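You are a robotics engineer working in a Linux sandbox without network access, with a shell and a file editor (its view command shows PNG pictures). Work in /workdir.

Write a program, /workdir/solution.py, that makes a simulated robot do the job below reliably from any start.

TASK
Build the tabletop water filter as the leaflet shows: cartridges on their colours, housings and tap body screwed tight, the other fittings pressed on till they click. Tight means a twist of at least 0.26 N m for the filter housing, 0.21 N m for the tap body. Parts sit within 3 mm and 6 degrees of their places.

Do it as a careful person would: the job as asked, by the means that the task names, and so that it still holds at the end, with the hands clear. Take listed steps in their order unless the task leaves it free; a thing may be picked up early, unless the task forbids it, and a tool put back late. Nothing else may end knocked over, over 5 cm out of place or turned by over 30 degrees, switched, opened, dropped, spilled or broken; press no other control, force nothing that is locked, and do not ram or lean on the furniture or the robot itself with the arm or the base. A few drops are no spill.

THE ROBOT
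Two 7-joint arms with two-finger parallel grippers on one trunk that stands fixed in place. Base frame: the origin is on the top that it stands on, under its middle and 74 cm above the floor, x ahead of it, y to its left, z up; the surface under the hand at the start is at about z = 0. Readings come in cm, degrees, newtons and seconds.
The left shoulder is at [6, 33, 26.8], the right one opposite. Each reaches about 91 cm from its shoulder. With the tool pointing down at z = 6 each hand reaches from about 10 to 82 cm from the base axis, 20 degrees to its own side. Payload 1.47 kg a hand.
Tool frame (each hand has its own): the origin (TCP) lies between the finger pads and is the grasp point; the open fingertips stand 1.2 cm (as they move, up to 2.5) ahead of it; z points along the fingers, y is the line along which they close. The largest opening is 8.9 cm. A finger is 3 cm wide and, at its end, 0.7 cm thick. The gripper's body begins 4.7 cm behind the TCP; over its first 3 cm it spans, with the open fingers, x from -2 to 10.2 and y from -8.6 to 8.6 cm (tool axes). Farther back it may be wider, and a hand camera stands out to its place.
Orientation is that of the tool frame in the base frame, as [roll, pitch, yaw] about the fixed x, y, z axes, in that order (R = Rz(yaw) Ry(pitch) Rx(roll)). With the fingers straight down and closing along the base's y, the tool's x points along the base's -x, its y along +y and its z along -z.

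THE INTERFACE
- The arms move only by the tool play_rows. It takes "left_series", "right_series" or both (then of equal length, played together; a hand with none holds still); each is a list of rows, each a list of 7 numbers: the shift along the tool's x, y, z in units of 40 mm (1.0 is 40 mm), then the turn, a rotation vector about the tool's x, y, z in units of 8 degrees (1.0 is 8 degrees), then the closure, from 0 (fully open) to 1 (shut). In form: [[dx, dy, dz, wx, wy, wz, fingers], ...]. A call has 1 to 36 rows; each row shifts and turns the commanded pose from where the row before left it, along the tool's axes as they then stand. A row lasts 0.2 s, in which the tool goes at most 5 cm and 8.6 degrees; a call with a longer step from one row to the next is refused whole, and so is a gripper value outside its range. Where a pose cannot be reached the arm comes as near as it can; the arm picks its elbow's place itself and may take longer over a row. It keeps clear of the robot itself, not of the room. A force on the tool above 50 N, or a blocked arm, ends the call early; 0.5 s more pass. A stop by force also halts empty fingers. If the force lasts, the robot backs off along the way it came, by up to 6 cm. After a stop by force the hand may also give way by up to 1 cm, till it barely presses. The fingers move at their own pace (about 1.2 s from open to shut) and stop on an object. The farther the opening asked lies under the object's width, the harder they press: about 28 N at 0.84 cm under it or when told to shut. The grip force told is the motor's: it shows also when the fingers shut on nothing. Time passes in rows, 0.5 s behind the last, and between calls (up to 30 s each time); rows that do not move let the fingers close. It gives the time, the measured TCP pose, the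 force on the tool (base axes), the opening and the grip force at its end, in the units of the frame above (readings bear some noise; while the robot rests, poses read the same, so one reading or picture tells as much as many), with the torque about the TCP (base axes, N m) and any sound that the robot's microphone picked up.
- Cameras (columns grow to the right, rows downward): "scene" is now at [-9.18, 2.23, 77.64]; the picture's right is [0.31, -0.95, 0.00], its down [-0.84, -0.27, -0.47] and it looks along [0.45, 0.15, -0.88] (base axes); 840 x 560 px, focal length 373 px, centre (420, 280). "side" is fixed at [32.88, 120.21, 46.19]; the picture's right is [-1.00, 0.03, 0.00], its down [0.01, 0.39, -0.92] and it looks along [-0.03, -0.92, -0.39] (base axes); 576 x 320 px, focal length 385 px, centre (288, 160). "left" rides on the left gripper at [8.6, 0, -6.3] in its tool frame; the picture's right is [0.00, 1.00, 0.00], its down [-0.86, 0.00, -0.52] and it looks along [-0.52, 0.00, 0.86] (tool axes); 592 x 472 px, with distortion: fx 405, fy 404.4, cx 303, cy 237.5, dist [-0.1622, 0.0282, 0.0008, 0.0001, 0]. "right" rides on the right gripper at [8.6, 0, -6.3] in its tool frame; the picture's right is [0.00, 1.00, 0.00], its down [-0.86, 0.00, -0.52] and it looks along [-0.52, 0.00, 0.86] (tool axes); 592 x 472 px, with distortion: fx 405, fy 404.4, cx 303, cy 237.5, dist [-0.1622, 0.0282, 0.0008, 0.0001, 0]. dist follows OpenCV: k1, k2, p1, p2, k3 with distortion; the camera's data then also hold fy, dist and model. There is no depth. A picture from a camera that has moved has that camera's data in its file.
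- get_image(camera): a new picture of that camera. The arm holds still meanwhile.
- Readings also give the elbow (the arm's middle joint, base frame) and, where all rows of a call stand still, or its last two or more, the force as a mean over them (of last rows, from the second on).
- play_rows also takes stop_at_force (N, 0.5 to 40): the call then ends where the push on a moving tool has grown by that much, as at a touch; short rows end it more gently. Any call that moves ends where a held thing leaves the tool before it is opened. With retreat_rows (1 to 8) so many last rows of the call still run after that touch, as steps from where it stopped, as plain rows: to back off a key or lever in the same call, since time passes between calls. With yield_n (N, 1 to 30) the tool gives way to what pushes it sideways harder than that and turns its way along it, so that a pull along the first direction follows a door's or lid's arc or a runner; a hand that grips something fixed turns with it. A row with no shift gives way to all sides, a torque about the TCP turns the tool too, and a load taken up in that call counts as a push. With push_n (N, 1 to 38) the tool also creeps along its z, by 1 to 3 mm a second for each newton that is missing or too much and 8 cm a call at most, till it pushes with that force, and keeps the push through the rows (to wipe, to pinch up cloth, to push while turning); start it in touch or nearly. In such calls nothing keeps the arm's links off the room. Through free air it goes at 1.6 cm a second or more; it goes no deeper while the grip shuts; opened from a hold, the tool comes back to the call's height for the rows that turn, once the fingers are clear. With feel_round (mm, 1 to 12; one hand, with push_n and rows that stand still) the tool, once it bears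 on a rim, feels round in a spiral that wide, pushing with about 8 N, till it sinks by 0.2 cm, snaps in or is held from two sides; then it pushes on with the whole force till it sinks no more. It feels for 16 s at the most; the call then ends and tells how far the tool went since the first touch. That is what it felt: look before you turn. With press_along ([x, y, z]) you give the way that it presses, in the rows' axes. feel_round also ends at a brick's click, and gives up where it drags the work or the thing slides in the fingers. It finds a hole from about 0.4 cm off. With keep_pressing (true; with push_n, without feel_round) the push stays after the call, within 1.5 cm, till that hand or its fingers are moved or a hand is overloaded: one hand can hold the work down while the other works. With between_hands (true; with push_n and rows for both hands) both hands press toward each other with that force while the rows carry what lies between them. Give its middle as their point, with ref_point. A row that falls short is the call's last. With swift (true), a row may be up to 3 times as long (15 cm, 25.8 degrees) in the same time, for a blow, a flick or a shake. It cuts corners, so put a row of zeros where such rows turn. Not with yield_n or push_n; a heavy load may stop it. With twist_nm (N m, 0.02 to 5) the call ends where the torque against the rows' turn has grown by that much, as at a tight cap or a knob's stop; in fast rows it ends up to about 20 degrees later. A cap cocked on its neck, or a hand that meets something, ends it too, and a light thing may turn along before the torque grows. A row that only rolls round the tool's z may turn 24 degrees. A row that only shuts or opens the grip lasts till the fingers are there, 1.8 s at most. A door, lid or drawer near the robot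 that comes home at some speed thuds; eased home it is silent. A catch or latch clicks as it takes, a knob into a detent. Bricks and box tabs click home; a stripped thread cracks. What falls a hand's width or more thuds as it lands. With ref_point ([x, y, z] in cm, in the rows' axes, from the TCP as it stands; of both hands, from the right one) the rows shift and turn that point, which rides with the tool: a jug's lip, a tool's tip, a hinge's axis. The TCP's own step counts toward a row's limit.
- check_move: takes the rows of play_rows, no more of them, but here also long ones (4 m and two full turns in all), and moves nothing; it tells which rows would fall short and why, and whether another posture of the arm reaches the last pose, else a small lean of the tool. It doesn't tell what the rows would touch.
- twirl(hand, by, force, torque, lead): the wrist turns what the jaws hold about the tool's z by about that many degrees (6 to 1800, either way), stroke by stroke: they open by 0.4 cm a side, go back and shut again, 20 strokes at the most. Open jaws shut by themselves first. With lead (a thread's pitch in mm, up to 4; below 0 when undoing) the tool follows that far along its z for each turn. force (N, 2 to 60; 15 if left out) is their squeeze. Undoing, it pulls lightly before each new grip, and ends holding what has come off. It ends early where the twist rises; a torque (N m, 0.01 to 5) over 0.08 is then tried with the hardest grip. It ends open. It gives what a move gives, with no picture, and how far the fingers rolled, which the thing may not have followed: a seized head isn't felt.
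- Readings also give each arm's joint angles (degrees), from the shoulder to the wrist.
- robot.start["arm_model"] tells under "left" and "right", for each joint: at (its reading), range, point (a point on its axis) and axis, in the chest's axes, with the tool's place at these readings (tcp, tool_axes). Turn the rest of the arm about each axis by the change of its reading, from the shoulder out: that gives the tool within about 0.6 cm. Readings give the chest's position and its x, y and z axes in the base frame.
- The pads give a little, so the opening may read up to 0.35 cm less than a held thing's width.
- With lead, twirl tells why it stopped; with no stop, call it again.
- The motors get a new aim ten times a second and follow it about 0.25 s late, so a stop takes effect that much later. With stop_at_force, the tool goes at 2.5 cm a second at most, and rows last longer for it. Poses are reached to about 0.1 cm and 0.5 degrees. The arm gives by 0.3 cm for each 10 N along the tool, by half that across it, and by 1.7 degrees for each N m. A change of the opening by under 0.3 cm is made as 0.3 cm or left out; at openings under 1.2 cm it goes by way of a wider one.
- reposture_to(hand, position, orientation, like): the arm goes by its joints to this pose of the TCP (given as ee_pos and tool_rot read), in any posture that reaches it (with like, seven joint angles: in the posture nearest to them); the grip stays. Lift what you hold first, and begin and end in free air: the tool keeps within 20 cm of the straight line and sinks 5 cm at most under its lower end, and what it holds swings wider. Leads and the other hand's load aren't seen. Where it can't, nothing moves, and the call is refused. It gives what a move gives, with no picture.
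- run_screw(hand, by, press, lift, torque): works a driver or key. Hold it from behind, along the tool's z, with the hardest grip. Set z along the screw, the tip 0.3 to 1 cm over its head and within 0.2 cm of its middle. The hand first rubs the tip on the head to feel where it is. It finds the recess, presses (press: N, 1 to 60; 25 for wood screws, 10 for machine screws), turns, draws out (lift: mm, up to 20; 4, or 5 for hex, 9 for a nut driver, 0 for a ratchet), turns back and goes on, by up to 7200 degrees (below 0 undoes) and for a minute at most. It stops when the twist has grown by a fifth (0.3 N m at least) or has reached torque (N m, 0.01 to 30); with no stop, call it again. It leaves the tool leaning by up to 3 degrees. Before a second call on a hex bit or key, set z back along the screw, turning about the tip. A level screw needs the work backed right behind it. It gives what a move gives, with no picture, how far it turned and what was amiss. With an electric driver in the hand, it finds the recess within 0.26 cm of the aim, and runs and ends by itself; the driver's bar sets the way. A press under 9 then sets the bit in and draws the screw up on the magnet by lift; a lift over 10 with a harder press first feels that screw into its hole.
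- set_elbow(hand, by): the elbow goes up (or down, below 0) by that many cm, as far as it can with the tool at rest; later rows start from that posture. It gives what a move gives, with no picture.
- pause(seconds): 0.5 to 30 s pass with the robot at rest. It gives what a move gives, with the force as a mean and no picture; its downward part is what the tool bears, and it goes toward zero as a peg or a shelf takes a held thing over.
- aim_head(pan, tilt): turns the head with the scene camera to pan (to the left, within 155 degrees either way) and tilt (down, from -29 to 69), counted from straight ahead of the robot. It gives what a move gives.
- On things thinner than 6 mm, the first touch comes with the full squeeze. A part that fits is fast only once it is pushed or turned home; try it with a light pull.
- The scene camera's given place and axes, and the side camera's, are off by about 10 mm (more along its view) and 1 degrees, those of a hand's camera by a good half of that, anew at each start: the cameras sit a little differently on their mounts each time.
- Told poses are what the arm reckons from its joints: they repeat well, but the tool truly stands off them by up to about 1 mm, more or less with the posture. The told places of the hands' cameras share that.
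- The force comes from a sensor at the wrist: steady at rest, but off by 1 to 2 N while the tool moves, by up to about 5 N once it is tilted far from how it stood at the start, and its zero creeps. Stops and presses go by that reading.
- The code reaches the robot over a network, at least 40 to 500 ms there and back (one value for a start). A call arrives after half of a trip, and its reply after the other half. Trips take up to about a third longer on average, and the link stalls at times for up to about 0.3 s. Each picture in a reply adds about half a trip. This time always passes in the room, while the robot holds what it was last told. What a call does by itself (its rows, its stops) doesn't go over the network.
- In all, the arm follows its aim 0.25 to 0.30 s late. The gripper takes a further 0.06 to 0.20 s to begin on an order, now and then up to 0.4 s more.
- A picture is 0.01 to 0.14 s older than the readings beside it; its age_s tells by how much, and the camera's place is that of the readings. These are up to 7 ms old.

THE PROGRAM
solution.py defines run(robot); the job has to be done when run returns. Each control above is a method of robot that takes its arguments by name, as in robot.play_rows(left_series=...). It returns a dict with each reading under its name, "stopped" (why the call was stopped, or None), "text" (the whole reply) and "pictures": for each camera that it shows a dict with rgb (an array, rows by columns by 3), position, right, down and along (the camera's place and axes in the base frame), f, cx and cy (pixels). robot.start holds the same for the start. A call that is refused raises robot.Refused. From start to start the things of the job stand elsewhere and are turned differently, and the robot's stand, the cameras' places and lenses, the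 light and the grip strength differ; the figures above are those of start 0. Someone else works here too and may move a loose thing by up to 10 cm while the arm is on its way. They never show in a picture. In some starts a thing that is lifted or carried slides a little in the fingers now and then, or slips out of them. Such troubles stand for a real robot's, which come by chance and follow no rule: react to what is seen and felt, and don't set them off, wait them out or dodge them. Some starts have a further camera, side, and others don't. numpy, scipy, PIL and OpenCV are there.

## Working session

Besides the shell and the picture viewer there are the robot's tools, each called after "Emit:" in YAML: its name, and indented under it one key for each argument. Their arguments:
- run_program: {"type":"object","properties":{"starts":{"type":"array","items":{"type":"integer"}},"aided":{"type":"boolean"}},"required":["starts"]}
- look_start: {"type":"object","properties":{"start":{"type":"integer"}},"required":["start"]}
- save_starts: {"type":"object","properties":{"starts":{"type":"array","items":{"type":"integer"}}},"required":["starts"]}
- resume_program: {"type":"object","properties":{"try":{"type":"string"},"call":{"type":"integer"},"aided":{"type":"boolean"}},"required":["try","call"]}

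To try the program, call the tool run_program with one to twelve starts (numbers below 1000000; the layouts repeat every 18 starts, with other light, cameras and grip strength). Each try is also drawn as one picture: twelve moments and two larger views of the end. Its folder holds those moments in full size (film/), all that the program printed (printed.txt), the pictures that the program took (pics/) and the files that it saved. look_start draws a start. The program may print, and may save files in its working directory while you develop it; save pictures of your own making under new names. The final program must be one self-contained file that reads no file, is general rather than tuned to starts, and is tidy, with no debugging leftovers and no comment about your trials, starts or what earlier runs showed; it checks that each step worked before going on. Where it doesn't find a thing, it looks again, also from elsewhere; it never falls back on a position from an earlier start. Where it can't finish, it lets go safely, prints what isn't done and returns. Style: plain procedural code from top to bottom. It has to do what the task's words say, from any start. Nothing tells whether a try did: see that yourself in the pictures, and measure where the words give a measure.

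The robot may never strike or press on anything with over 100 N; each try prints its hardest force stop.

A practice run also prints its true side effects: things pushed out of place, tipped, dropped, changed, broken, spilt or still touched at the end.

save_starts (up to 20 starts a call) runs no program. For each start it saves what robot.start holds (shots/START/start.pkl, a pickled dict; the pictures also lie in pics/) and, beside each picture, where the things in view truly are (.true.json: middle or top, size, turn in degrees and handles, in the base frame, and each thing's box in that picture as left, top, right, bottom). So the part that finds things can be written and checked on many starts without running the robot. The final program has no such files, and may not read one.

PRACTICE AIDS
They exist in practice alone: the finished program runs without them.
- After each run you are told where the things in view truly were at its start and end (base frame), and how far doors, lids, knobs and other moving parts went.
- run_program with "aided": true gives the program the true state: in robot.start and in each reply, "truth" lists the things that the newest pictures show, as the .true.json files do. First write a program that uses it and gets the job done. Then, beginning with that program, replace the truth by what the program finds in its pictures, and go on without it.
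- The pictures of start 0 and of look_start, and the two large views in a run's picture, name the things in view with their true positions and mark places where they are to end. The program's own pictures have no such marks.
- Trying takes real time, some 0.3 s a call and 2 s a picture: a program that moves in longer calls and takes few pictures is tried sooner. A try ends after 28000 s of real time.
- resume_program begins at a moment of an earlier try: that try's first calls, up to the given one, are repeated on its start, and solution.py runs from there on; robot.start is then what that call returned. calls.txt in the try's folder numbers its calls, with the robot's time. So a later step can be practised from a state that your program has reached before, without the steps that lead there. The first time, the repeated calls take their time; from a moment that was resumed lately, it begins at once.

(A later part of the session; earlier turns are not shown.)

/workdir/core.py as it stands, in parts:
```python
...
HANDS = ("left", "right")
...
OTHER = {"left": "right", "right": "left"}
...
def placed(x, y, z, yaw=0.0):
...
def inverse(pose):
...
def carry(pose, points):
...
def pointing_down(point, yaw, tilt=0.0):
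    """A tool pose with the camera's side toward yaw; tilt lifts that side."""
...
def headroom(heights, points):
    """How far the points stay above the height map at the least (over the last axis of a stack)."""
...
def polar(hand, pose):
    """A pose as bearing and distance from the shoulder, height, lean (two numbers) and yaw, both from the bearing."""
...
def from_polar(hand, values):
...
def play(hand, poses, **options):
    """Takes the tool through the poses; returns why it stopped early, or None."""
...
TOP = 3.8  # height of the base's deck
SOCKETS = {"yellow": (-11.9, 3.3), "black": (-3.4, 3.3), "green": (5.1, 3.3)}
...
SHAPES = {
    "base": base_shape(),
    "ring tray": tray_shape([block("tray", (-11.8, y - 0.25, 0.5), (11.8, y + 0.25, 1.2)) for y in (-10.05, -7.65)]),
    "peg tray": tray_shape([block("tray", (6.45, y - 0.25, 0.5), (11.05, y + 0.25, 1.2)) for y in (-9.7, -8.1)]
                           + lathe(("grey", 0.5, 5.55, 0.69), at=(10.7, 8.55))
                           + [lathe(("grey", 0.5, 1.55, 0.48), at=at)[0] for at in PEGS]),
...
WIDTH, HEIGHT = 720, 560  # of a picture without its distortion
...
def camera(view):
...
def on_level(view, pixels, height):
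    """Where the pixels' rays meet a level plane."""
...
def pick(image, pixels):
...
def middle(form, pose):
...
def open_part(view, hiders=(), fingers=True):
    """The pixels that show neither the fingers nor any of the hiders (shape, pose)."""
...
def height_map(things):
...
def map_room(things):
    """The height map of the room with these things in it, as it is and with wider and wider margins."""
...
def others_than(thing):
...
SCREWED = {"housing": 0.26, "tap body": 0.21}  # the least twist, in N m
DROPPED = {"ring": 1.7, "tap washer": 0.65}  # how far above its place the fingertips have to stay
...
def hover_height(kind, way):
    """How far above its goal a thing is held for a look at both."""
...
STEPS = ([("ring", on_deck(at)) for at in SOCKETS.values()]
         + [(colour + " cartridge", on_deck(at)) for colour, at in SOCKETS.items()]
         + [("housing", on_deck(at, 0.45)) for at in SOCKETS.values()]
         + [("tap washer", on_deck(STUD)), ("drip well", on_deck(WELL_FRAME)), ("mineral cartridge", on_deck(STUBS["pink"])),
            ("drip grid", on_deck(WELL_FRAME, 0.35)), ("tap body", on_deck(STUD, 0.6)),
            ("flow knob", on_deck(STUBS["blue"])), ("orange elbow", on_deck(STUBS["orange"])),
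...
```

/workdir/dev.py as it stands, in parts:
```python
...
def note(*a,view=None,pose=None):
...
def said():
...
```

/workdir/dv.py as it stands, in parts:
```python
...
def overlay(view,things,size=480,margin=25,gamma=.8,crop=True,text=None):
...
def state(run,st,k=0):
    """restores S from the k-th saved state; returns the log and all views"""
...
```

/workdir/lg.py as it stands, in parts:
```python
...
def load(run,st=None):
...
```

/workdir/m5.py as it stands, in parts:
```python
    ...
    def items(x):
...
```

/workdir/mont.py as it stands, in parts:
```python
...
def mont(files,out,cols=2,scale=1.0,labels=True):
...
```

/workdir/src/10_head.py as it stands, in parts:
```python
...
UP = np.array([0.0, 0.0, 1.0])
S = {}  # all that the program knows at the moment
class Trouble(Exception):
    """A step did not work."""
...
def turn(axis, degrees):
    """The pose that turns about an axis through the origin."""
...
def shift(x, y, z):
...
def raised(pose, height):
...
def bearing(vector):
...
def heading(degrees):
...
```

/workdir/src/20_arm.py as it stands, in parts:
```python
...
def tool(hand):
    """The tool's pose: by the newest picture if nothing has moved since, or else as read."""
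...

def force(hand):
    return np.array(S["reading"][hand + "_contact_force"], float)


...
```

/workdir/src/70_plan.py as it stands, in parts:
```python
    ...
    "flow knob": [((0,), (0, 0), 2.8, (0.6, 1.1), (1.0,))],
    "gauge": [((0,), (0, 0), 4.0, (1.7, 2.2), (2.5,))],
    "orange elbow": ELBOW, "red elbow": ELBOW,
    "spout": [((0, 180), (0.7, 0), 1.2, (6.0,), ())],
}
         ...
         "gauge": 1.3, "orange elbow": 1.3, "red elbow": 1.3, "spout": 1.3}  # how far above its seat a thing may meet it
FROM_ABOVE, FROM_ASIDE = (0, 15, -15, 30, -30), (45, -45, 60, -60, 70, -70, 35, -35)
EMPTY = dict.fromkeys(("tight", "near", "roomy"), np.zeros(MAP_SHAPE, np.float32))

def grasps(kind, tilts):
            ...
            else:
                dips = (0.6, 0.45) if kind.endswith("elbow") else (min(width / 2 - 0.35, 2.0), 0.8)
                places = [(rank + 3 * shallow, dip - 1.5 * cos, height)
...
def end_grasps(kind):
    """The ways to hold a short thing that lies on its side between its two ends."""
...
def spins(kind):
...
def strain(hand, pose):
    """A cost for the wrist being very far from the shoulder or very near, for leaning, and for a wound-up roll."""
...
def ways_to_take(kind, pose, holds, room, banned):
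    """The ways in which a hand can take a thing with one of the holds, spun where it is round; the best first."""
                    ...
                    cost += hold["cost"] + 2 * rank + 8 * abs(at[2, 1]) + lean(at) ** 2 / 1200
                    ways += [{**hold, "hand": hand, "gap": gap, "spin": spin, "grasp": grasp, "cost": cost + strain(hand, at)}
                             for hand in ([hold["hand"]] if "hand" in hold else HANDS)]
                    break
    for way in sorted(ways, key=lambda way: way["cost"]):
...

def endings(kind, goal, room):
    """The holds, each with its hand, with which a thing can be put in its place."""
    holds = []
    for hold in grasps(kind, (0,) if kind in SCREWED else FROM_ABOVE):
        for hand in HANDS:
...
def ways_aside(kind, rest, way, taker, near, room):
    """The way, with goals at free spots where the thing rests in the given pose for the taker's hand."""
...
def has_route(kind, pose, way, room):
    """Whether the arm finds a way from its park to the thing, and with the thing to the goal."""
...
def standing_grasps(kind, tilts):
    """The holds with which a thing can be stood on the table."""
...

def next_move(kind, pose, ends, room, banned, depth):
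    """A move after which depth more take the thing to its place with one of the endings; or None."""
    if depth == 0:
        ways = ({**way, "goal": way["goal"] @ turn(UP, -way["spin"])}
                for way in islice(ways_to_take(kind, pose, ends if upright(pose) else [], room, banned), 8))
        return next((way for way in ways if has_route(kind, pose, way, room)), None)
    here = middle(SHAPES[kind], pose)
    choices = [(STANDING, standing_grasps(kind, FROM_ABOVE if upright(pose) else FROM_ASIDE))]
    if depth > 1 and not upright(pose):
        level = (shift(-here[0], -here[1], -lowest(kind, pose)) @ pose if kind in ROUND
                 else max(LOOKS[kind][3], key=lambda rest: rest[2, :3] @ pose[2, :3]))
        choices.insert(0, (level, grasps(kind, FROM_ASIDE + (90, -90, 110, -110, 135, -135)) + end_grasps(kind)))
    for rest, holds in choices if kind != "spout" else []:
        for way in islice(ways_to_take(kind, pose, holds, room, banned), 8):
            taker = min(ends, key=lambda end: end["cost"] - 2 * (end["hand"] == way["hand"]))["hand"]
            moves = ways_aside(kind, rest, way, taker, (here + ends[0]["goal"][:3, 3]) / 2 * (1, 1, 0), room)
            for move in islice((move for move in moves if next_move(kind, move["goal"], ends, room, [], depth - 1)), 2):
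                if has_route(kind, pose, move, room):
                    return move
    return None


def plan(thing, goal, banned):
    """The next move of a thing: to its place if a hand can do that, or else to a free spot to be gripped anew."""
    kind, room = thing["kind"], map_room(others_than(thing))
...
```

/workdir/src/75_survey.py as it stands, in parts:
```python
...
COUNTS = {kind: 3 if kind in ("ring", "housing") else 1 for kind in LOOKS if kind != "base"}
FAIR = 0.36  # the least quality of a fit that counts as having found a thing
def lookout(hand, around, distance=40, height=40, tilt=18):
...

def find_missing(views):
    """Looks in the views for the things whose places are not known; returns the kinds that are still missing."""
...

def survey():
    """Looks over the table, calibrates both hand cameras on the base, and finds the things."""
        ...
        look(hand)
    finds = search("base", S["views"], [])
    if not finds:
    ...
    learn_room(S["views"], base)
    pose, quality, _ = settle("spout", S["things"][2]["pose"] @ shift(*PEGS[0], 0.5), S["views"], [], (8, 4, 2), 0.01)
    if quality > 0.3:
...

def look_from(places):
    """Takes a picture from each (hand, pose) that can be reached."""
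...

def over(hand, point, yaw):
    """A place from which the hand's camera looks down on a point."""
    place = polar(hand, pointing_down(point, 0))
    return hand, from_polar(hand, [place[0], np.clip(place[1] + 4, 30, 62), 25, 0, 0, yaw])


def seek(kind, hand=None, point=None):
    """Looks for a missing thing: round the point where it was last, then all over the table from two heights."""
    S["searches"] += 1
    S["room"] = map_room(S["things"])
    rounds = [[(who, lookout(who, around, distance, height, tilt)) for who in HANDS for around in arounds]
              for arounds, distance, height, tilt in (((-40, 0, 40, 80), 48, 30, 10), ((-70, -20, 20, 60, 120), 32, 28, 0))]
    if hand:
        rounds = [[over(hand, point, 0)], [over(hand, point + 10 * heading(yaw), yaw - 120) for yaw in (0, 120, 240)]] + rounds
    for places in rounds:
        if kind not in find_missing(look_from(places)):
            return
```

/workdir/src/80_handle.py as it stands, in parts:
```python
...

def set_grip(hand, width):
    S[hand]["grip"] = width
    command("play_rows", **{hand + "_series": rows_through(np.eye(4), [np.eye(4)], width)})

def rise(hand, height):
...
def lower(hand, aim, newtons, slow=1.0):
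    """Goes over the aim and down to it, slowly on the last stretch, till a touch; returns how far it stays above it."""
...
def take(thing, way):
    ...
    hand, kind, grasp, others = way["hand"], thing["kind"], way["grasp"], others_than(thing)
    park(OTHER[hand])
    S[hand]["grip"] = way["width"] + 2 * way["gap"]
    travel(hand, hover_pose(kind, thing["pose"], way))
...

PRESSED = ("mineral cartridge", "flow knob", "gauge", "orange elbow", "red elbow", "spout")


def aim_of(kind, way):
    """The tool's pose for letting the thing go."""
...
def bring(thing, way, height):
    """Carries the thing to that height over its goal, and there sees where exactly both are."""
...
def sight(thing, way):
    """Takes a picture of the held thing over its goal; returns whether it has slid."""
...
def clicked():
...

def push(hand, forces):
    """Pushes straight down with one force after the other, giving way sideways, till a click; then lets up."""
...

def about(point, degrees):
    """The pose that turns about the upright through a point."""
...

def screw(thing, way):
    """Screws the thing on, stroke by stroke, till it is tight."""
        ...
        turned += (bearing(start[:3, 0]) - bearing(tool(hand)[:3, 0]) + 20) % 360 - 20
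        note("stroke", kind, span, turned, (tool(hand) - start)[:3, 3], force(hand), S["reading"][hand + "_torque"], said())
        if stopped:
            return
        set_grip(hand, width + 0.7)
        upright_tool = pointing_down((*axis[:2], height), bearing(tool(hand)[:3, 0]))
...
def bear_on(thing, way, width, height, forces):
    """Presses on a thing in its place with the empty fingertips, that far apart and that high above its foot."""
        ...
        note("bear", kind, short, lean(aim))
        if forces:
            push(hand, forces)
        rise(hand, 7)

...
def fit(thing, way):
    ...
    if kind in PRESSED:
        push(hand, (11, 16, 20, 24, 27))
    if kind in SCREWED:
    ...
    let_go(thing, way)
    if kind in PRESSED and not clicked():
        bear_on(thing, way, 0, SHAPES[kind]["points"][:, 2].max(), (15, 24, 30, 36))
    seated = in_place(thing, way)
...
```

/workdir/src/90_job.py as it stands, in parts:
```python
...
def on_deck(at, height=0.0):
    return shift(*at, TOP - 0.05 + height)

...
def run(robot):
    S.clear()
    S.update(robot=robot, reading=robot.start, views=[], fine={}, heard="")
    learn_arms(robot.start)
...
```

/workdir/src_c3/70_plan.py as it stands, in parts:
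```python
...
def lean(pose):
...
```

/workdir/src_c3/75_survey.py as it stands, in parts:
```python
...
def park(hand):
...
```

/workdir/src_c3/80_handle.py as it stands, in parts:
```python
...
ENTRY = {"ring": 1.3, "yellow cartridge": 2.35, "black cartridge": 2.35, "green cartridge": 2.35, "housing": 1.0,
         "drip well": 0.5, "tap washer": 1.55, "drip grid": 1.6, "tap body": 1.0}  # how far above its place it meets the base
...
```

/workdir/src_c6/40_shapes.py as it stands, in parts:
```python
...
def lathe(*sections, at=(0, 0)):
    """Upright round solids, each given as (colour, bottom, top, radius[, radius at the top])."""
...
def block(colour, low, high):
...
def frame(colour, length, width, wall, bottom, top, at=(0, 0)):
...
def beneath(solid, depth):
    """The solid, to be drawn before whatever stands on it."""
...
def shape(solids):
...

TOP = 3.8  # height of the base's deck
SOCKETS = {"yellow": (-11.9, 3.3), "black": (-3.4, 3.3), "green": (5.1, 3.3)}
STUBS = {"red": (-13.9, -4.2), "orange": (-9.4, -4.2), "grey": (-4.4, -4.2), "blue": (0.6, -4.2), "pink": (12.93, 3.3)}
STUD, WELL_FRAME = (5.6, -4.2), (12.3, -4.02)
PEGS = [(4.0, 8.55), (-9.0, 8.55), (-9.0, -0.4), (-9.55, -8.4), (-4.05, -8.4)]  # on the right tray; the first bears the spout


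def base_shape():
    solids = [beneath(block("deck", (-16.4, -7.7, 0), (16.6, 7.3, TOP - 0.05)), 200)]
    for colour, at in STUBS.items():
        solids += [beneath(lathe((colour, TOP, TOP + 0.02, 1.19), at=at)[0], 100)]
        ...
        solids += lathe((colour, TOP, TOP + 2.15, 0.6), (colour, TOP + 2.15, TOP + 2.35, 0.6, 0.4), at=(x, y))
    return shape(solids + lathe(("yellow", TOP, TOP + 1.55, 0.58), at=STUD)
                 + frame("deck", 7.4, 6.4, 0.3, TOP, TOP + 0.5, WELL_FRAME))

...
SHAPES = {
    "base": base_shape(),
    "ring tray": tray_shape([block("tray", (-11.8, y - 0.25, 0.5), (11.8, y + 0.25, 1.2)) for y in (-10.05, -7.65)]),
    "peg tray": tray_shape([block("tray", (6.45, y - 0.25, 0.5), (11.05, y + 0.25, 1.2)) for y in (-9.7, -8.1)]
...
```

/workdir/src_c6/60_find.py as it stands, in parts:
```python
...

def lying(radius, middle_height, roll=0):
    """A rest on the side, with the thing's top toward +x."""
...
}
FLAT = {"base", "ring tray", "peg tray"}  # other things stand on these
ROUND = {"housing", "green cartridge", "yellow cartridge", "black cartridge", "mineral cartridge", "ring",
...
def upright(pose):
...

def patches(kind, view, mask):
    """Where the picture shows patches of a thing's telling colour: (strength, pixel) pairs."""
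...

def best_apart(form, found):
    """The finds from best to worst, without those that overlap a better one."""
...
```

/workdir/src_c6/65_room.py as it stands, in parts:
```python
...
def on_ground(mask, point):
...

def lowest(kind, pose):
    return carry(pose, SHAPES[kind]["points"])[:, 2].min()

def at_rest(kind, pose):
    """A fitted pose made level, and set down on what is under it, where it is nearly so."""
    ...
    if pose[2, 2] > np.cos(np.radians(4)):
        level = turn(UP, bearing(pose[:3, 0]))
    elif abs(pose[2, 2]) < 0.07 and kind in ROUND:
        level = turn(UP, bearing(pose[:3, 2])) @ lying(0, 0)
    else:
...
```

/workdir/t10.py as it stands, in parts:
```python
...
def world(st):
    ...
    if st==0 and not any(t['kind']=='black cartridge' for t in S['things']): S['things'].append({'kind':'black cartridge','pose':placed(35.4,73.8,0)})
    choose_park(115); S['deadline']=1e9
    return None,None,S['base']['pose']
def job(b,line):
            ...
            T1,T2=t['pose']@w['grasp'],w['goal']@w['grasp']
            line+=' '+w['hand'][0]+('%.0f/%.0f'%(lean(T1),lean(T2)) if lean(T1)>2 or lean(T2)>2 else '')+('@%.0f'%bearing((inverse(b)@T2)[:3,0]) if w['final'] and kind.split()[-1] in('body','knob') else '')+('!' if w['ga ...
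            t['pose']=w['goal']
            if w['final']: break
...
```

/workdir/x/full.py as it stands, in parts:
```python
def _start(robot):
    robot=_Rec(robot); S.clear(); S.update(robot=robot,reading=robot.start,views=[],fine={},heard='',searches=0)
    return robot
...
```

View /workdir/v/a.png

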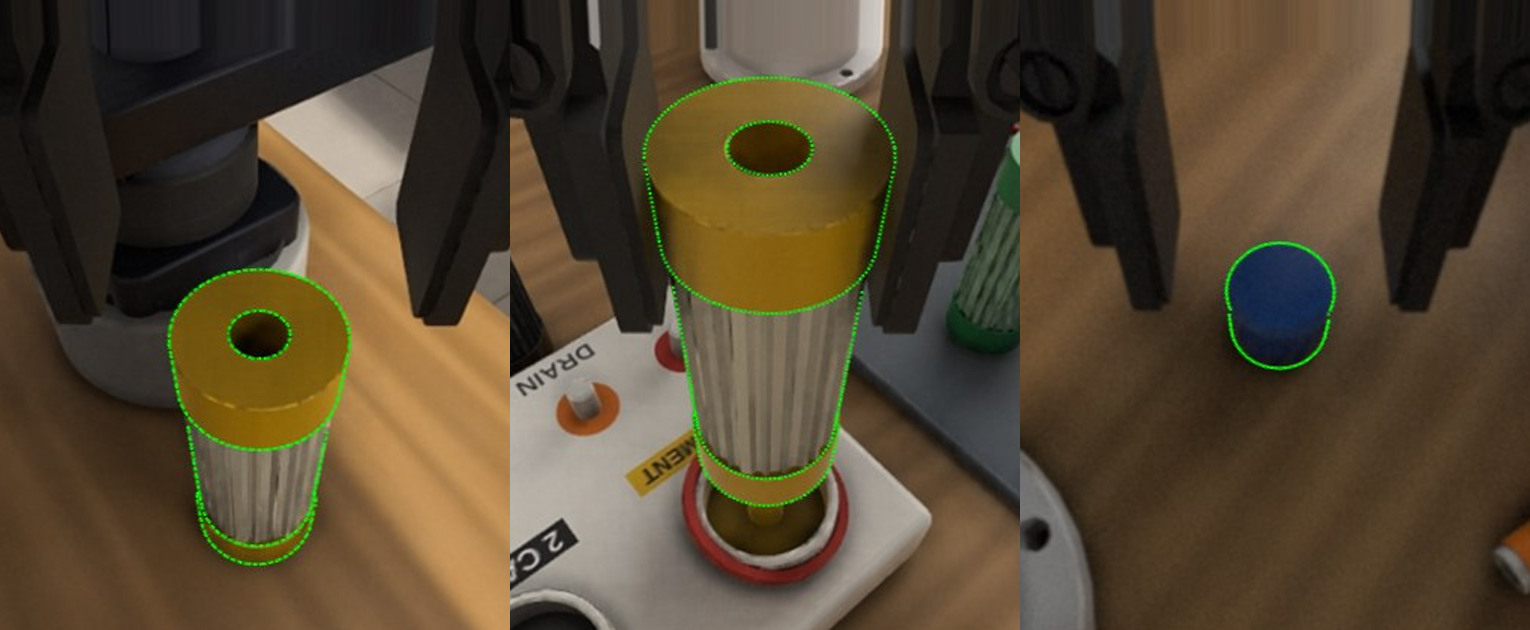

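```bash
cd /workdir; cp -r src src_c7; python3 - <<'E'
import re
def sub(f,a,b,n=1):
    s=open(f).read(); assert s.count(a)>=1,(f,a[:50]); open(f,'w').write(s.replace(a,b) if n==0 else s.replace(a,b,n))
f='src/80_handle.py'; s=open(f).read()
a=s.index('def push(hand, forces):'); b=s.index('def about(point, degrees):')
s=s[:a]+'''def push(hand, forces, floor=-np.inf):
    """Pushes straight down with one force after the other, till a click or the floor is reached; then lets up."""
    start, sent = tool(hand), np.zeros(3)
    outward = turn(UP, bearing(start[:3, 3] - S[hand]["points"][1]))[:3, :3]
    for newtons in forces:
        lacking = load(hand)[:3] - newtons * UP
        if clicked() or tool(hand)[2, 3] < floor:
            break
        if lacking[2] < -1.5:
            step = outward @ GIVE @ outward.T @ lacking
            play(hand, [shift(*step) @ tool(hand)] * 2)
            sent += step
            note("push", newtons, load(hand)[:3], (tool(hand) - start)[:3, 3], S["heard"])
    play(hand, [shift(*((tool(hand) - start)[:3, 3] - sent)) @ tool(hand)])


def insert(thing, way):
    """Brings the thing onto its seat, as far as it goes with a light push; where it catches, tries round about."""
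    hand, kind = way["hand"], thing["kind"]
    entry, beyond = ENTRY[kind], 0 if kind in DROPPED else 0.3
    limit = entry + 0.35 if kind in SCREWED else np.clip(entry - 0.5, 0.3, 0.75)
    bring(thing, way, hover_height(kind, way))
    tare(hand)
    if kind == "housing" and (lower(hand, raised(aim_of(kind, way), entry + 2), 5, 0) > 0.5 or sight(thing, way)):
        raise Trouble("the housing does not go over its cartridge")
    aim = aim_of(kind, way)
    for offset in [0 * UP] + [0.18 * heading(bearing(aim[:3, 0]) + around) for around in (180, 0, 120, 300, 60, 240)]:
        short = lower(hand, shift(*(offset - beyond * UP)) @ aim, 4, entry + beyond + 0.3) - beyond
        note("touch", kind, short, turn(UP, -bearing(aim[:3, 0]))[:2, :2] @ (tool(hand)[:2, 3] - aim[:2, 3]), load(hand)[:3], S["heard"])
        if short > entry + 0.6:
            break
        if short > limit and kind != "ring":
            push(hand, (6,) + (11,) * 5, aim[2, 3] + limit - 0.1)
            short = lower(hand, raised(tool(hand), aim[2, 3] - beyond - tool(hand)[2, 3]), 4, 3) - beyond
            note("felt", kind, short, turn(UP, -bearing(aim[:3, 0]))[:2, :2] @ (tool(hand)[:2, 3] - aim[:2, 3]), S["heard"])
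        if short < limit or clicked():
            return
        rise(hand, entry + 0.4 - short)
    raise Trouble("the %s does not go onto its seat" % kind)


'''+s[b:]
s=s.replace('''"red elbow", "spout")

''','''"red elbow", "spout")
GIVE = np.array([[0.025, 0, 0.016], [0, 0.011, 0], [0.016, 0, 0.05]])  # of the tool in cm per N: outward, across, up

''',1)
s=s.replace('''def screw(thing, way):''','''def tighten(hand, axis, twist):
    """Turns on in small steps; returns whether the thing then bears the twist with some to spare."""
    for _ in range(10):
        if load(hand)[5] > 1.2 * twist:
            return True
        play(hand, [about(axis, -2) @ tool(hand)] * 2)
        note("twist", load(hand)[5], bearing(tool(hand)[:3, 0]), S["heard"])
    return False


def screw(thing, way):''')
s=s.replace('''S["reading"][hand + "_torque"], said())
        if stopped:
            return
''','''load(hand)[3:], stopped and stopped[:20])
        if (stopped or load(hand)[5] > SCREWED[kind]) and tighten(hand, axis, SCREWED[kind]):
            return
''')
s=s.replace('''        if forces:
            push(hand, forces)
''','''        if forces:
            push(hand, forces)
''')
s=s.replace('''        set_grip(hand, width)
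        short = lower(hand, raised(aim, -0.3), 4, 1.8) - 0.3''','''        set_grip(hand, width)
        tare(hand)
        short = lower(hand, raised(aim, -0.3), 4, 1.8) - 0.3''')
s=s.replace("push(hand, (11, 16, 20, 24, 27))","push(hand, (11, 17, 17, 22, 22, 26, 26))")
s=s.replace('''    if kind in PRESSED and not clicked():
        bear_on(thing, way, 0, SHAPES[kind]["points"][:, 2].max(), (15, 24, 30, 36))''','''    if kind in PRESSED and kind != "spout" and not clicked():
        bear_on(thing, way, 0, SHAPES[kind]["points"][:, 2].max(), (12, 22, 30, 36))''')
open(f,'w').write(s)
sub('src/20_arm.py' if 'def force(hand)' in open('src/20_arm.py').read() else 'src/10_head.py','''def force(hand):
    return np.array(S["reading"][hand + "_contact_force"], float)
''','''def load(hand):
    """The force and the torque on the tool, beyond what was read when it was last tared."""
    return np.r_[S["reading"][hand + "_contact_force"], S["reading"][hand + "_torque"]] - S[hand]["zero"]


def tare(hand):
    S[hand]["zero"] = S[hand]["zero"] + load(hand)
''')
E
grep -n '"load"\|force(hand)\| load\b' src/*.py | cut -c1-170
```

```text
src/20_arm.py:23:def load(hand):
src/20_arm.py:29:    S[hand]["zero"] = S[hand]["zero"] + load(hand)
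src/20_arm.py:48:                   "grip": FULL_OPEN, "load": None, "mount": MOUNT, "bias": np.eye(4),
src/20_arm.py:131:def hand_points(width, load=None):
src/20_arm.py:132:    return np.vstack(gripper_points(width) + (() if load is None else (load,)))
src/30_move.py:201:    return hand_points(max(S[hand]["grip"], opening(hand)), S[hand]["load"])
src/70_plan.py:207:    load = hand_points(way["width"], carry(inverse(way["grasp"]), SHAPES[kind]["points"][::3]))
src/70_plan.py:209:    return route(way["hand"], start, angles, end, load, room, parked_robot(way["hand"])) is not None
src/80_handle.py:60:    S[hand]["held"], S[hand]["load"] = held, carry(held, SHAPES[kind]["points"][::3])
src/80_handle.py:138:    S[hand]["load"] = None
src/80_handle.py:162:        lacking = load(hand)[:3] - newtons * UP
src/80_handle.py:169:            note("push", newtons, load(hand)[:3], (tool(hand) - start)[:3, 3], S["heard"])
src/80_handle.py:185:        note("touch", kind, short, turn(UP, -bearing(aim[:3, 0]))[:2, :2] @ (tool(hand)[:2, 3] - aim[:2, 3]), load(hand)[:3], S["heard"])
src/80_handle.py:224:        if load(hand)[5] > 1.2 * twist:
src/80_handle.py:227:        note("twist", load(hand)[5], bearing(tool(hand)[:3, 0]), S["heard"])
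src/80_handle.py:244:        note("stroke", kind, span, turned, (tool(hand) - start)[:3, 3], force(hand), load(hand)[3:], stopped and stopped[:20])
src/80_handle.py:245:        if (stopped or load(hand)[5] > SCREWED[kind]) and tighten(hand, axis, SCREWED[kind]):
src/90_job.py:34:    if S[hand]["load"] is None:
src/90_job.py:76:            last = thing["pose"] if S[hand]["load"] is None else tool(hand) @ S[hand]["held"]
src/90_job.py:77:            S["things"], S[hand]["load"] = others_than(thing), None
```

```bash
cd /workdir; cat > ed.py <<'E'
def sub(f,a,b,n=1):
    f='/workdir/src/'+f; s=open(f).read(); assert s.count(a)>=1,(f,a[:60]); assert n==0 or s.count(a)==n,(f,a[:60],s.count(a)); open(f,'w').write(s.replace(a,b))
def cut(f,a,b,new):
    f='/workdir/src/'+f; s=open(f).read(); i=s.index(a); j=s.index(b,i) if b else len(s); open(f,'w').write(s[:i]+new+s[j:])
E
python3 - <<'E'
from ed import *
sub('20_arm.py','def load(hand)','def felt(hand)'); sub('20_arm.py','+ load(hand)','+ felt(hand)')
sub('20_arm.py','"load": None, "mount"','"load": None, "zero": np.zeros(6), "mount"')
sub('80_handle.py','load(hand)','felt(hand)',0); sub('80_handle.py','force(hand), felt(hand)[3:]','felt(hand)')
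sub('80_handle.py','''S["heard"])
    return False
''','''S["heard"])
    return felt(hand)[5] > twist
''')
cut('60_find.py','def lying(','FLAT = ','''def resting(kind, tilt, spin=0):
    """A thing's rest on the ground, spun about its own axis and then tipped over toward +x."""
    pose = turn((0, 1, 0), tilt) @ turn(UP, spin)
    return shift(*-middle(SHAPES[kind], pose)[:2], -lowest(kind, pose)) @ pose


def lowest(kind, pose):
    return carry(pose, SHAPES[kind]["points"])[:, 2].min()


STANDING, LYING, ELBOW_LYING = [(0, 0)], [(90, 0)], [(90, 6), (90, 174)]
LOOKS = {  # a telling colour, where on the thing it is, the size of that patch, and the rests as tilt and spin
    "base": ("green", (*SOCKETS["green"], TOP), 1.2, STANDING),
    "housing": ("blue", (0, 0, 9), 1.5, STANDING + LYING),
    "green cartridge": ("green", (0, 0, 8.6), 1.0, STANDING + LYING),
    "yellow cartridge": ("yellow", (0, 0, 8.6), 1.0, STANDING + LYING),
    "mineral cartridge": ("pink", (0, 0, 7.4), 0.8, STANDING + LYING),
    "ring": ("red", (0, 0, 0.2), 2.1, STANDING),
    "red elbow": ("red", (0, 0, 2), 0.7, STANDING + ELBOW_LYING),
    "orange elbow": ("orange", (0, 0, 2), 0.7, STANDING + ELBOW_LYING),
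    "flow knob": ("blue", (0, 0, 1.8), 0.8, STANDING),
    "gauge": ("white", (0, 0, 3.4), 1.0, STANDING),
    "drip grid": ("black", (0, 0, 1.2), 1.5, STANDING),
    "black cartridge": ("black", (0, 0, 7), 1.2, STANDING + LYING),
    "tap washer": ("black", (0, 0, 0.5), 1.0, STANDING),
    "tap body": ("yellow", (0, 0, 5.7), 0.4, STANDING + LYING),
    "drip well": ("grey", (0, 0, 1.0), 2.0, STANDING),
    "spout": ("black", (6.7, 0, 5.6), 0.5, [(93, 91), (93, -91)]),
}
FALLEN = {  # the same for further rests that a fall may leave
    "housing": ("blue", (0, 0, 0.7), 1.5, [(180, 0)]),
    "mineral cartridge": ("pink", (0, 0, 1), 0.8, [(180, 0)]),
    "flow knob": ("blue", (0, 0, 1.1), 0.8, LYING + [(180, 0)]),
    "gauge": ("yellow", (0, 0, 0.8), 0.5, LYING + [(58, 0), (180, 0)]),
}
''')
cut('65_room.py','def lowest(','def at_rest','')
sub('65_room.py','turn(UP, bearing(pose[:3, 2])) @ lying(0, 0)','turn(UP, bearing(pose[:3, 2])) @ turn((0, 1, 0), 90)')
sub('65_room.py','''        level = turn(UP, bearing(pose[:3, 0]))
''','''        level = turn(UP, bearing(pose[:3, 0]))
''')
E
grep -n "STANDING\|lying(" src/*.py | grep -v '^src/60_find.py:[12][0-9]:' | cut -c1-170
```

```text
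src/60_find.py:30:    "drip well": ("grey", (0, 0, 1.0), 2.0, STANDING),
src/70_plan.py:232:    choices = [(STANDING, standing_grasps(kind, FROM_ABOVE if upright(pose) else FROM_ASIDE))]
```

```bash
cd /workdir; python3 - <<'E'
from ed import *
cut('60_find.py','def patches(','def best_apart','''def patches(colour, size, view, mask):
    """Where the picture shows patches of a colour of about that size: (strength, pixel) pairs."""
    blur = size * view["focal"] / 2 / (camera(view)[2, 3] * 1.1)
    share = cv2.GaussianBlur(share_map(view, colour) * mask[::2, ::2], (0, 0), blur)
    span = 2 * int(blur) + 3
    rows, columns = np.nonzero((share >= cv2.dilate(share, np.ones((span, span), np.uint8))) & (share > 0.025))
    return [(share[row, column], np.array([column, row]) * 2.0) for row, column in zip(rows, columns)]


def search(kind, looks, views, others, count=1, deck=False):
    """Looks for things of a kind that are not among the others, with deck also on the base: (quality, pose) pairs."""
    form, (colour, key, size, rests) = SHAPES[kind], looks
    known = [(SHAPES["marks" if deck and thing["kind"] == "base" else thing["kind"]], thing["pose"])
             for thing in others if thing["kind"] not in TRAYS]
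    leads = []
    for view in views:
        for strength, pixel in patches(colour, size, view, open_part(view, known)):
            if any(on_ground(S["table"], on_level(view, pixel[None], height)[0]) for height in (1, key[2])):
                leads.append((strength / (1 + np.linalg.norm(pixel - (WIDTH / 2, HEIGHT / 2)) / 600), view, pixel))
    found = []
    for _, view, pixel in sorted(leads, key=lambda lead: -lead[0])[:14 * count * (1 + deck)]:
        sure = [{"kind": kind, "pose": pose} for quality, pose in found if quality > 0.55]
        if len(sure) >= count:
            break
        if not pick(open_part(view, [(form, thing["pose"]) for thing in sure], False), pixel):
            continue
        results = []
        for (tilt, spin), ground in product(rests, [GROUNDS.get(kind, 0.25), TOP][:1 + deck]):
            step = 360 if kind in ROUND and tilt % 180 == 0 else 6 if kind == "base" else 12
            poses = [placed(0, 0, ground, yaw) @ resting(kind, tilt, spin) for yaw in range(0, 360, step)]
            spot = on_level(view, pixel[None], carry(poses[0], np.array(key))[2])[0]
            if ground < TOP or TOP in np.ceil(np.array(supports(kind, spot)) * 10) / 10:
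                poses = [shift(*(spot - carry(pose, np.array(key)))) @ pose for pose in poses]
                reach = (1.2 + 1.2 * size) * view["focal"] / np.linalg.norm(spot - camera(view)[:3, 3])
                mask = open_part(view, hiders(view, kind, poses[0], others + sure))
                results += sorted(slide(view, mask, form, poses, reach), key=lambda result: -result[0])[:2]
        for score, pose in sorted(results, key=lambda result: -result[0])[:3]:
            if score > 0.22:
                pose = settle(kind, pose, [view], others + sure, (5, 3), 0.01)[0]
                quality, pose = best_variant(kind, pose, views, others + sure, lean=3 if deck else 0.3)
                if on_ground(S["table"], middle(form, pose)):
                    found.append((quality, pose))
        found = best_apart(form, found)
    return found[:count]


''')
sub('60_find.py','if ground < TOP or TOP in np.ceil(np.array(supports(kind, spot)) * 10) / 10:','if ground < DECK or DECK in supports(kind, spot):')
sub('60_find.py','[GROUNDS.get(kind, 0.25), TOP]','[GROUNDS.get(kind, 0.25), DECK]')
sub('60_find.py','FLAT = {','GROUNDS = {"ring": 1.0, "tap washer": 1.0, "base": 0.0}  # first guesses of the height at which things rest\nFLAT = {')
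sub('40_shapes.py','''TOP = 3.8  # height of the base's deck
''','''TOP, DECK = 3.8, 3.75  # heights of the base's marks and of its deck
''')
sub('40_shapes.py','''def base_shape():
    solids = [beneath(block("deck", (-16.4, -7.7, 0), (16.6, 7.3, TOP - 0.05)), 200)]
''','''def base_marks():
    solids = []
''')
sub('40_shapes.py','''    return shape(solids + lathe(("yellow", TOP, TOP + 1.55, 0.58), at=STUD)
                 + frame("deck", 7.4, 6.4, 0.3, TOP, TOP + 0.5, WELL_FRAME))''','''    return (solids + lathe(("yellow", TOP, TOP + 1.55, 0.58), at=STUD)
            + frame("deck", 7.4, 6.4, 0.3, TOP, TOP + 0.5, WELL_FRAME))''')
sub('40_shapes.py','''    "base": base_shape(),
''','''    "base": shape([beneath(block("deck", (-16.4, -7.7, 0), (16.6, 7.3, DECK)), 200)] + base_marks()),
    "marks": shape(base_marks()),
''')
sub('40_shapes.py','PEGS = [(4.0, 8.55),','PEGS = [(4.0, 8.45),')
sub('90_job.py','TOP - 0.05 + height','DECK + height')
cut('65_room.py','def at_rest(','','''def supports(kind, point):
    """The heights at which a thing may rest above a point."""
    heights = [0.0]
    for thing in S["things"]:
        x, y, _ = np.abs(carry(inverse(thing["pose"]), point))
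        if thing["kind"] in TRAYS and max(x, y) < 12.6:
            heights = [0.5, 1.2] if kind in ("ring", "tap washer") else [0.5]
        if thing["kind"] == "base" and x < 16.5 and y < 7.5:
            return [DECK]
    return heights


def at_rest(kind, pose):
    """A fitted pose made level, and set down on what is under it, where it is nearly so."""
    centre = middle(SHAPES[kind], pose)
    if abs(pose[2, 2]) > np.cos(np.radians(4)):
        level = turn(UP, bearing(pose[:3, 0])) @ turn((1, 0, 0), 0 if upright(pose) else 180)
    elif abs(pose[2, 2]) < 0.07 and kind in ROUND:
        level = turn(UP, bearing(pose[:3, 2])) @ turn((0, 1, 0), 90)
    else:
        level = pose
    pose = shift(*(centre - middle(SHAPES[kind], level))) @ level
    sink = min((lowest(kind, pose) - height for height in supports(kind, centre)), key=abs)
    return raised(pose, -sink) if abs(sink) < 0.45 else pose
''')
cut('75_survey.py','def find_missing(','def survey','''def spout_on_peg(views):
    """The quality and pose of the spout where it stands on its tray."""
    tray = next(thing for thing in S["things"] if thing["kind"] == "peg tray")
    pose, quality, _ = settle("spout", tray["pose"] @ shift(*PEGS[0], 0.5), views, [], (12, 8, 4, 2), 0.01)
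    return 1.2 * quality, pose


def find_missing(views, fallen):
    """Looks in the views for the things whose places are not known; returns the kinds that are still missing."""
    for kind, count in COUNTS.items():
        lacking = count - sum(thing["kind"] == kind for thing in S["things"])
        if lacking:
            finds = [spout_on_peg(views)] if kind == "spout" else []
            for table in (LOOKS, FALLEN)[:1 + fallen] if fallen or kind != "spout" else ():
                finds += search(kind, table[kind], views, S["things"], lacking, fallen) if kind in table else []
            note("finds", kind, [(quality, middle(SHAPES[kind], pose), pose[2, 2]) for quality, pose in finds]) if fallen else None
            S["things"] += [{"kind": kind, "pose": at_rest(kind, pose)}
                            for quality, pose in best_apart(SHAPES[kind], finds)[:lacking] if quality > FAIR]
    return [kind for kind, count in COUNTS.items() if sum(thing["kind"] == kind for thing in S["things"]) < count]


''')
sub('75_survey.py','search("base", S["views"], [])','search("base", LOOKS["base"], S["views"], [])')
cut('75_survey.py','    pose, quality, _ = settle("spout", S["things"][2]','def look_from','''    find_missing(S["views"], False)


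''')
E
grep -n "STANDING\|lying(" src/*.py | grep -v '^src/60_find.py:[123][0-9]:' | cut -c1-170
```

```text
src/70_plan.py:232:    choices = [(STANDING, standing_grasps(kind, FROM_ABOVE if upright(pose) else FROM_ASIDE))]
```

```bash
cd /workdir; python3 - <<'E'
from ed import *
sub('70_plan.py','''    "gauge": [((0,), (0, 0), 4.0, (1.7, 2.2), (2.5,))],''','''    "gauge": [((0,), (0, 0), 4.0, (1.7, 2.2), (2.5, 2.0))],''')
sub('70_plan.py','''    "spout": [((0, 180), (0.7, 0), 1.2, (6.0,), ())],''','''    "spout": [((0, 180), (0.7, 0), 1.2, (6.0,), ()), ((90, 270), (0, 0), 1.2, (), (4.0, 5.0))],''')
sub('70_plan.py','''dips = (0.6, 0.45) if kind.endswith("elbow") else''','''dips = (0.6, 0.45) if kind not in ROUND else''')
sub('70_plan.py','''def endings(kind, goal, room):
    """The holds, each with its hand, with which a thing can be put in its place."""
    holds = []
    for hold in grasps(kind, (0,) if kind in SCREWED else FROM_ABOVE):''','''def endings(kind, pose, goal, room):
    """The holds, each with its hand, with which a thing can be put in its place. A lying spout cannot be stood up."""
    holds = []
    for hold in grasps(kind, (0,) if kind in SCREWED else FROM_ASIDE if kind == "spout" and not upright(pose) else FROM_ABOVE):''')
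sub('70_plan.py','endings(kind, goal, room)','endings(kind, thing["pose"], goal, room)')
cut('70_plan.py','def next_move(','def plan(','''def next_move(kind, pose, ends, room, banned, depth):
    """A move after which depth more take the thing to its place with one of the endings; or None."""
    if depth == 0:
        ways = ({**way, "goal": way["goal"] @ turn(UP, -way["spin"])}
                for way in islice(ways_to_take(kind, pose, ends if upright(pose) or kind == "spout" else [], room, banned), 8))
        return next((way for way in ways if has_route(kind, pose, way, room)), None)
    choices, near = [], (middle(SHAPES[kind], pose) + ends[0]["goal"][:3, 3]) / 2 * (1, 1, 0)
    sides = [rest for rest in (LYING if kind in ROUND else LOOKS[kind][3]) if rest[0]]
    if sides and not upright(pose) and (depth > 1 or kind == "spout"):
        choices.append(([resting(kind, *side) @ turn(UP, spin) for side in sides for spin in spins(kind)],
                        grasps(kind, FROM_ASIDE + FROM_BELOW) + end_grasps(kind)))
    if kind != "spout":
        choices.append(([np.eye(4)], standing_grasps(kind, FROM_ABOVE if upright(pose) else FROM_ASIDE)))
    for rests, holds in choices:
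        for way in islice(ways_to_take(kind, pose, holds, room, banned), 8):
            taker = min(ends, key=lambda end: end["cost"] - 2 * (end["hand"] == way["hand"]))["hand"]
            moves = ways_aside(kind, min(rests, key=lambda rest: lean(rest @ way["grasp"])), way, taker, near, room)
            for move in islice((move for move in moves if next_move(kind, move["goal"], ends, room, [], depth - 1)), 2):
                if has_route(kind, pose, move, room):
                    return move
    return None


''')
sub('70_plan.py','''FROM_ABOVE, FROM_ASIDE = (0, 15, -15, 30, -30), (45, -45, 60, -60, 70, -70, 35, -35)
''','''FROM_ABOVE, FROM_ASIDE = (0, 15, -15, 30, -30), (45, -45, 60, -60, 70, -70, 35, -35)  # tilts of the tool off a thing's axis
FROM_BELOW = (90, -90, 110, -110, 135, -135)
''')
sub('70_plan.py','''                    ways += [{**hold, "hand": hand, "gap": gap, "spin": spin, "grasp": grasp, "cost": cost + strain(hand, at)}
''','''                    ways += [{**hold, "hand": hand, "gap": gap, "spin": spin, "grasp": grasp,
                              "cost": cost + strain(hand, at) + 1.5 * (hand != S["busy"])}
''')
sub('80_handle.py','''    park(OTHER[hand])
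    S[hand]["grip"] = way["width"] + 2 * way["gap"]''','''    park(OTHER[hand])
    S["busy"], S[hand]["grip"] = hand, way["width"] + 2 * way["gap"]''')
sub('90_job.py','heard="")','heard="", busy=None)')
cut('75_survey.py','def seek(','','''def seek(kind, hand=None, point=None):
    """Looks for a missing thing: round the point where it was last, then all over the table from two heights."""
    S["searches"] += 1
    S["room"], views = map_room(S["things"]), []
    rounds = [[(who, lookout(who, around, distance, height, tilt)) for who in HANDS for around in arounds]
              for arounds, distance, height, tilt in (((-40, 0, 40, 80), 48, 30, 10), ((-70, -20, 20, 60, 120), 32, 28, 0))]
    if hand:
        rounds = [[over(hand, point, yaw) for yaw in (-50, 50)],
                  [over(hand, point + 10 * heading(yaw), yaw - 120) for yaw in (0, 120, 240)]] + rounds
    for places in rounds:
        views += look_from(places)
        if kind not in find_missing(views, True):
            return
''')
E
sed -i "s/heard='',searches=0)/heard='',searches=0,busy=None)/" dev.py
sed -i "s/choose_park(115); S\['deadline'\]=1e9/choose_park(115); S['deadline']=1e9; S['busy']=None; [S[h].setdefault('zero',np.zeros(6)) for h in HANDS]/; s/t\['pose'\]=w\['goal'\]$/t['pose']=w['goal']; S['busy']=w['hand']/" t10.py
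python3 build.py x/full.py
cat > t27.py <<'E'
# seek replay: run start kind first_call last_call
from dv import *
import sys
core.note=lambda *a,**k:print(*a)
run,st,kind,a,b=sys.argv[1:6]; L,V=state(int(run),int(st),-1); V=[v for v in V if int(a)<=v['n']<=int(b)]
S['things']=[t for t in S['things'] if t['kind']!=kind or t.get('mounted')]
for k in COUNTS:
    if k!=kind: COUNTS[k]=0
core.COUNTS={kind:1+sum(t['kind']==kind for t in S['things'])}
keep=list(S['things']); ims=[]
for m in sys.argv[6:]:
    S['things']=list(keep); t=time.process_time(); find_missing(V[:int(m)],True); print(m,'views %.1fs'%(time.process_time()-t))
new=[t for t in S['things'] if not any(t is o for o in keep)]
for k,v in enumerate(V[:4]): cv2.imwrite('v/s%d.png'%k,overlay(v,[(SHAPES[kind],t['pose']) for t in new],720,crop=False))
mont(['v/s%d.png'%k for k in range(len(V[:4]))],'v/a.png',2,.9)
E
python3 t27.py 9 17 spout 172 201 1 2 4
```

```text
finds spout [(np.float64(0.2532254982588129), array([ 38.38, -44.12,   5.91]), np.float64(0.9999939815409733)), (np.float64(0.5834891169578482), array([ 33.61, -40.03,   0.42]), np.float64(-0.10748305371077722))]
1 views 1.0s
finds spout [(np.float64(0.16842298913824308), array([ 38.68, -44.04,   5.91]), np.float64(0.9999993016319664)), (np.float64(0.5535510495561369), array([ 34.12, -40.18,   1.36]), np.float64(-0.14980796693646967))]
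2 views 1.7s
finds spout [(np.float64(0.15649243796812673), array([ 38.48, -44.08,   5.92]), np.float64(0.9999997363610958)), (np.float64(0.5587044444921474), array([ 34.19, -40.37,   1.51]), np.float64(-0.12754549501765675))]
4 views 2.1s
```

View /workdir/v/a.png

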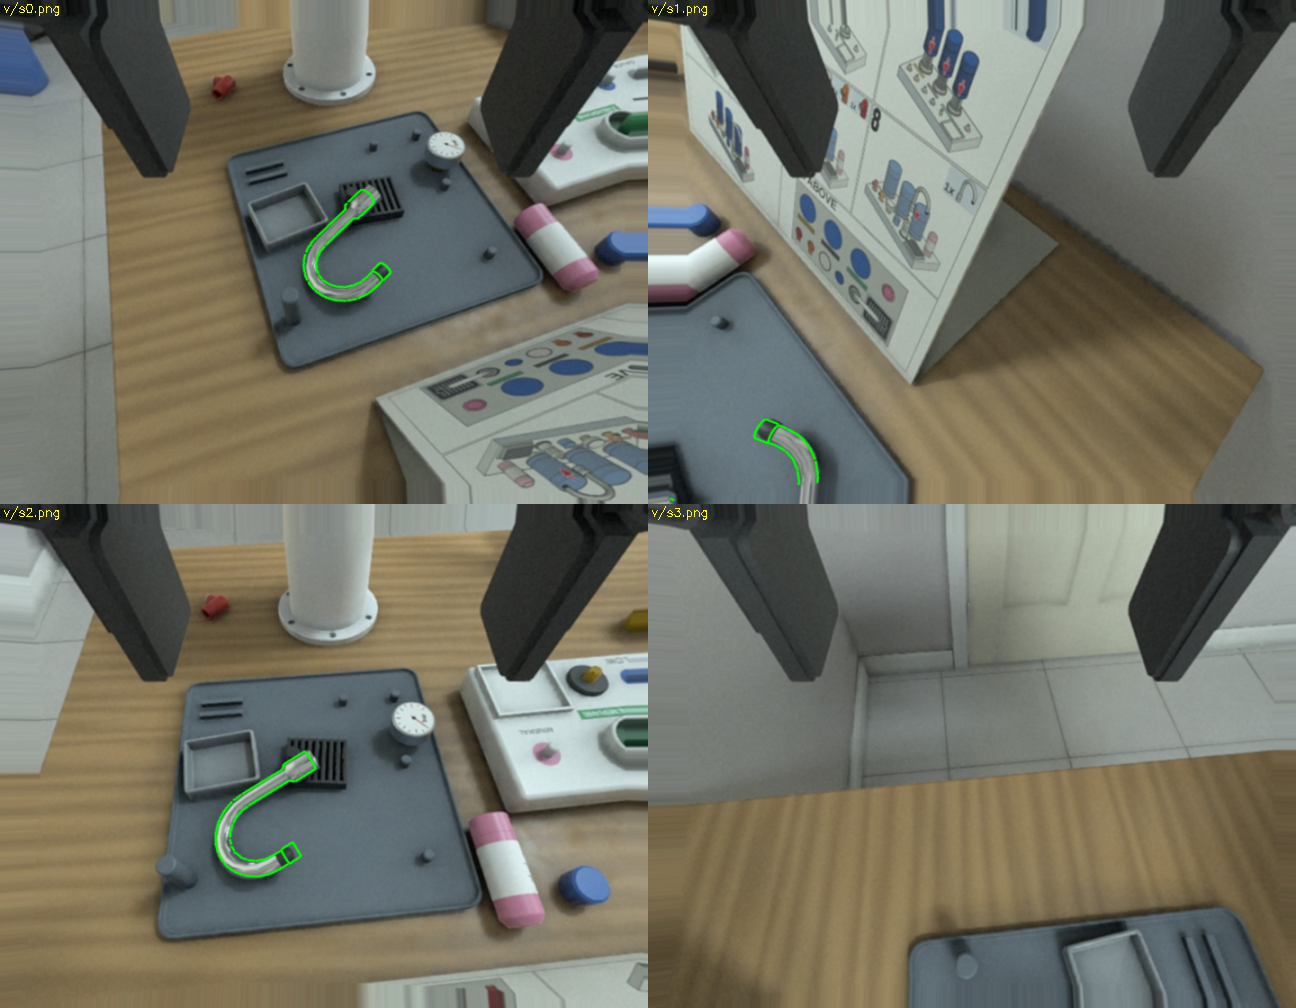

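```bash
cd /workdir; python3 - <<'E'
from ed import *
cut('75_survey.py','def over(','def seek(','''def over(hand, point, yaw):
    """A place from which the hand's camera looks down on a point; yaw counts from the arm's own direction."""
    place = polar(hand, pointing_down(point + 4 * heading(bearing(point - S[hand]["points"][1]) + yaw), 0))
    return hand, from_polar(hand, [place[0], np.clip(place[1], 30, 62), 25, 0, 0, yaw])


''')
sub('60_find.py','lean=3 if deck else 0.3)','lean=6 if deck else 0.3)')
E
python3 build.py x/full.py; timeout 500 python3 mkw.py 9:15 9:16 9:17 &
cat > t28.py <<'E'
# fallen things: t28.py kind rests(all|i) n worlds...
from t10 import *
kind,n=sys.argv[1],int(sys.argv[2]); rng=np.random.default_rng(1); ok=tot=0
for st in map(int,sys.argv[3:]):
    L,V,b=world(st); k=[s[0] for s in STEPS].index(kind)
    for kk,loc in STEPS[:k]:
        t=[t for t in S['things'] if t['kind']==kk and not t.get('mounted')][0]; t.update(pose=b@loc,mounted=True)
    t=[t for t in S['things'] if t['kind']==kind][0]; p0=middle(SHAPES[kind],t['pose'])
    rests=FALLEN[kind][3] if kind in FALLEN else [r for r in LOOKS[kind][3] if r[0]] or [(0,0)]
    H=height_map(others_than(t)); line='%d'%st
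    for rest in rests*n:
        for _ in range(200):
            xy=p0[:2]+rng.normal(0,4,2); pose=placed(*xy,0,rng.uniform(0,360))@resting(kind,*rest); pose=raised(pose,supports(kind,np.r_[xy,0])[0])
            if headroom(H,carry(pose,SHAPES[kind]['points']))>-.02 and on_ground(S['table'],np.r_[xy,0]): break
        t['pose']=pose; t1=time.process_time(); line+=' |%d,%d'%rest; tot+=1
        for j in range(4):
            try: w=plan(t,b@STEPS[k][1],[])
            except Trouble as e: line+=' FAIL(%.0f,%.0f,%.0f)'%(*xy,bearing(pose[:3,2])); break
            T1,T2=t['pose']@w['grasp'],w['goal']@w['grasp']; line+=' '+w['hand'][0]+'%.0f/%.0f'%(lean(T1),lean(T2)); t['pose']=w['goal']
            if w['final']: ok+=1; break
        if time.process_time()-t1>5: line+='[%.0fs]'%(time.process_time()-t1)
    print(line,flush=True)
print(kind,ok,tot)
E
timeout 560 python3 t28.py spout 2 0 1 2 3 4 5; wait
```

```text
9:15 missing []  12s
9:16 missing []  11s
0 |93,91 FAIL(45,-22,-71)[7s] |93,-91 r23/70 |93,91 FAIL(53,-25,-111)[7s] |93,-91 r42/42 r23/70[11s]
1 |93,91 r33/60 |93,-91 r23/70 |93,91 r48/45 |93,-91 r33/60
9:17 missing []  16s
2 |93,91 l48/45 |93,-91 r17/17 l48/45[12s] |93,91 r33/60 |93,-91 r33/33 l48/45[12s]
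3 |93,91 FAIL(47,-65,-49) |93,-91 FAIL(44,-70,-134)[85s] |93,91 r3/3 r48/45 |93,-91 FAIL(56,-60,-56)
4 |93,91 r33/60 |93,-91 r17/17 l23/70[10s] |93,91 r33/60 |93,-91 r33/33 l23/70[10s]
5 |93,91 r48/45 |93,-91 r3/3 l48/45[11s] |93,91 r42/42 l48/45[12s] |93,-91 r3/3 l48/45[12s]
spout 19 24
```

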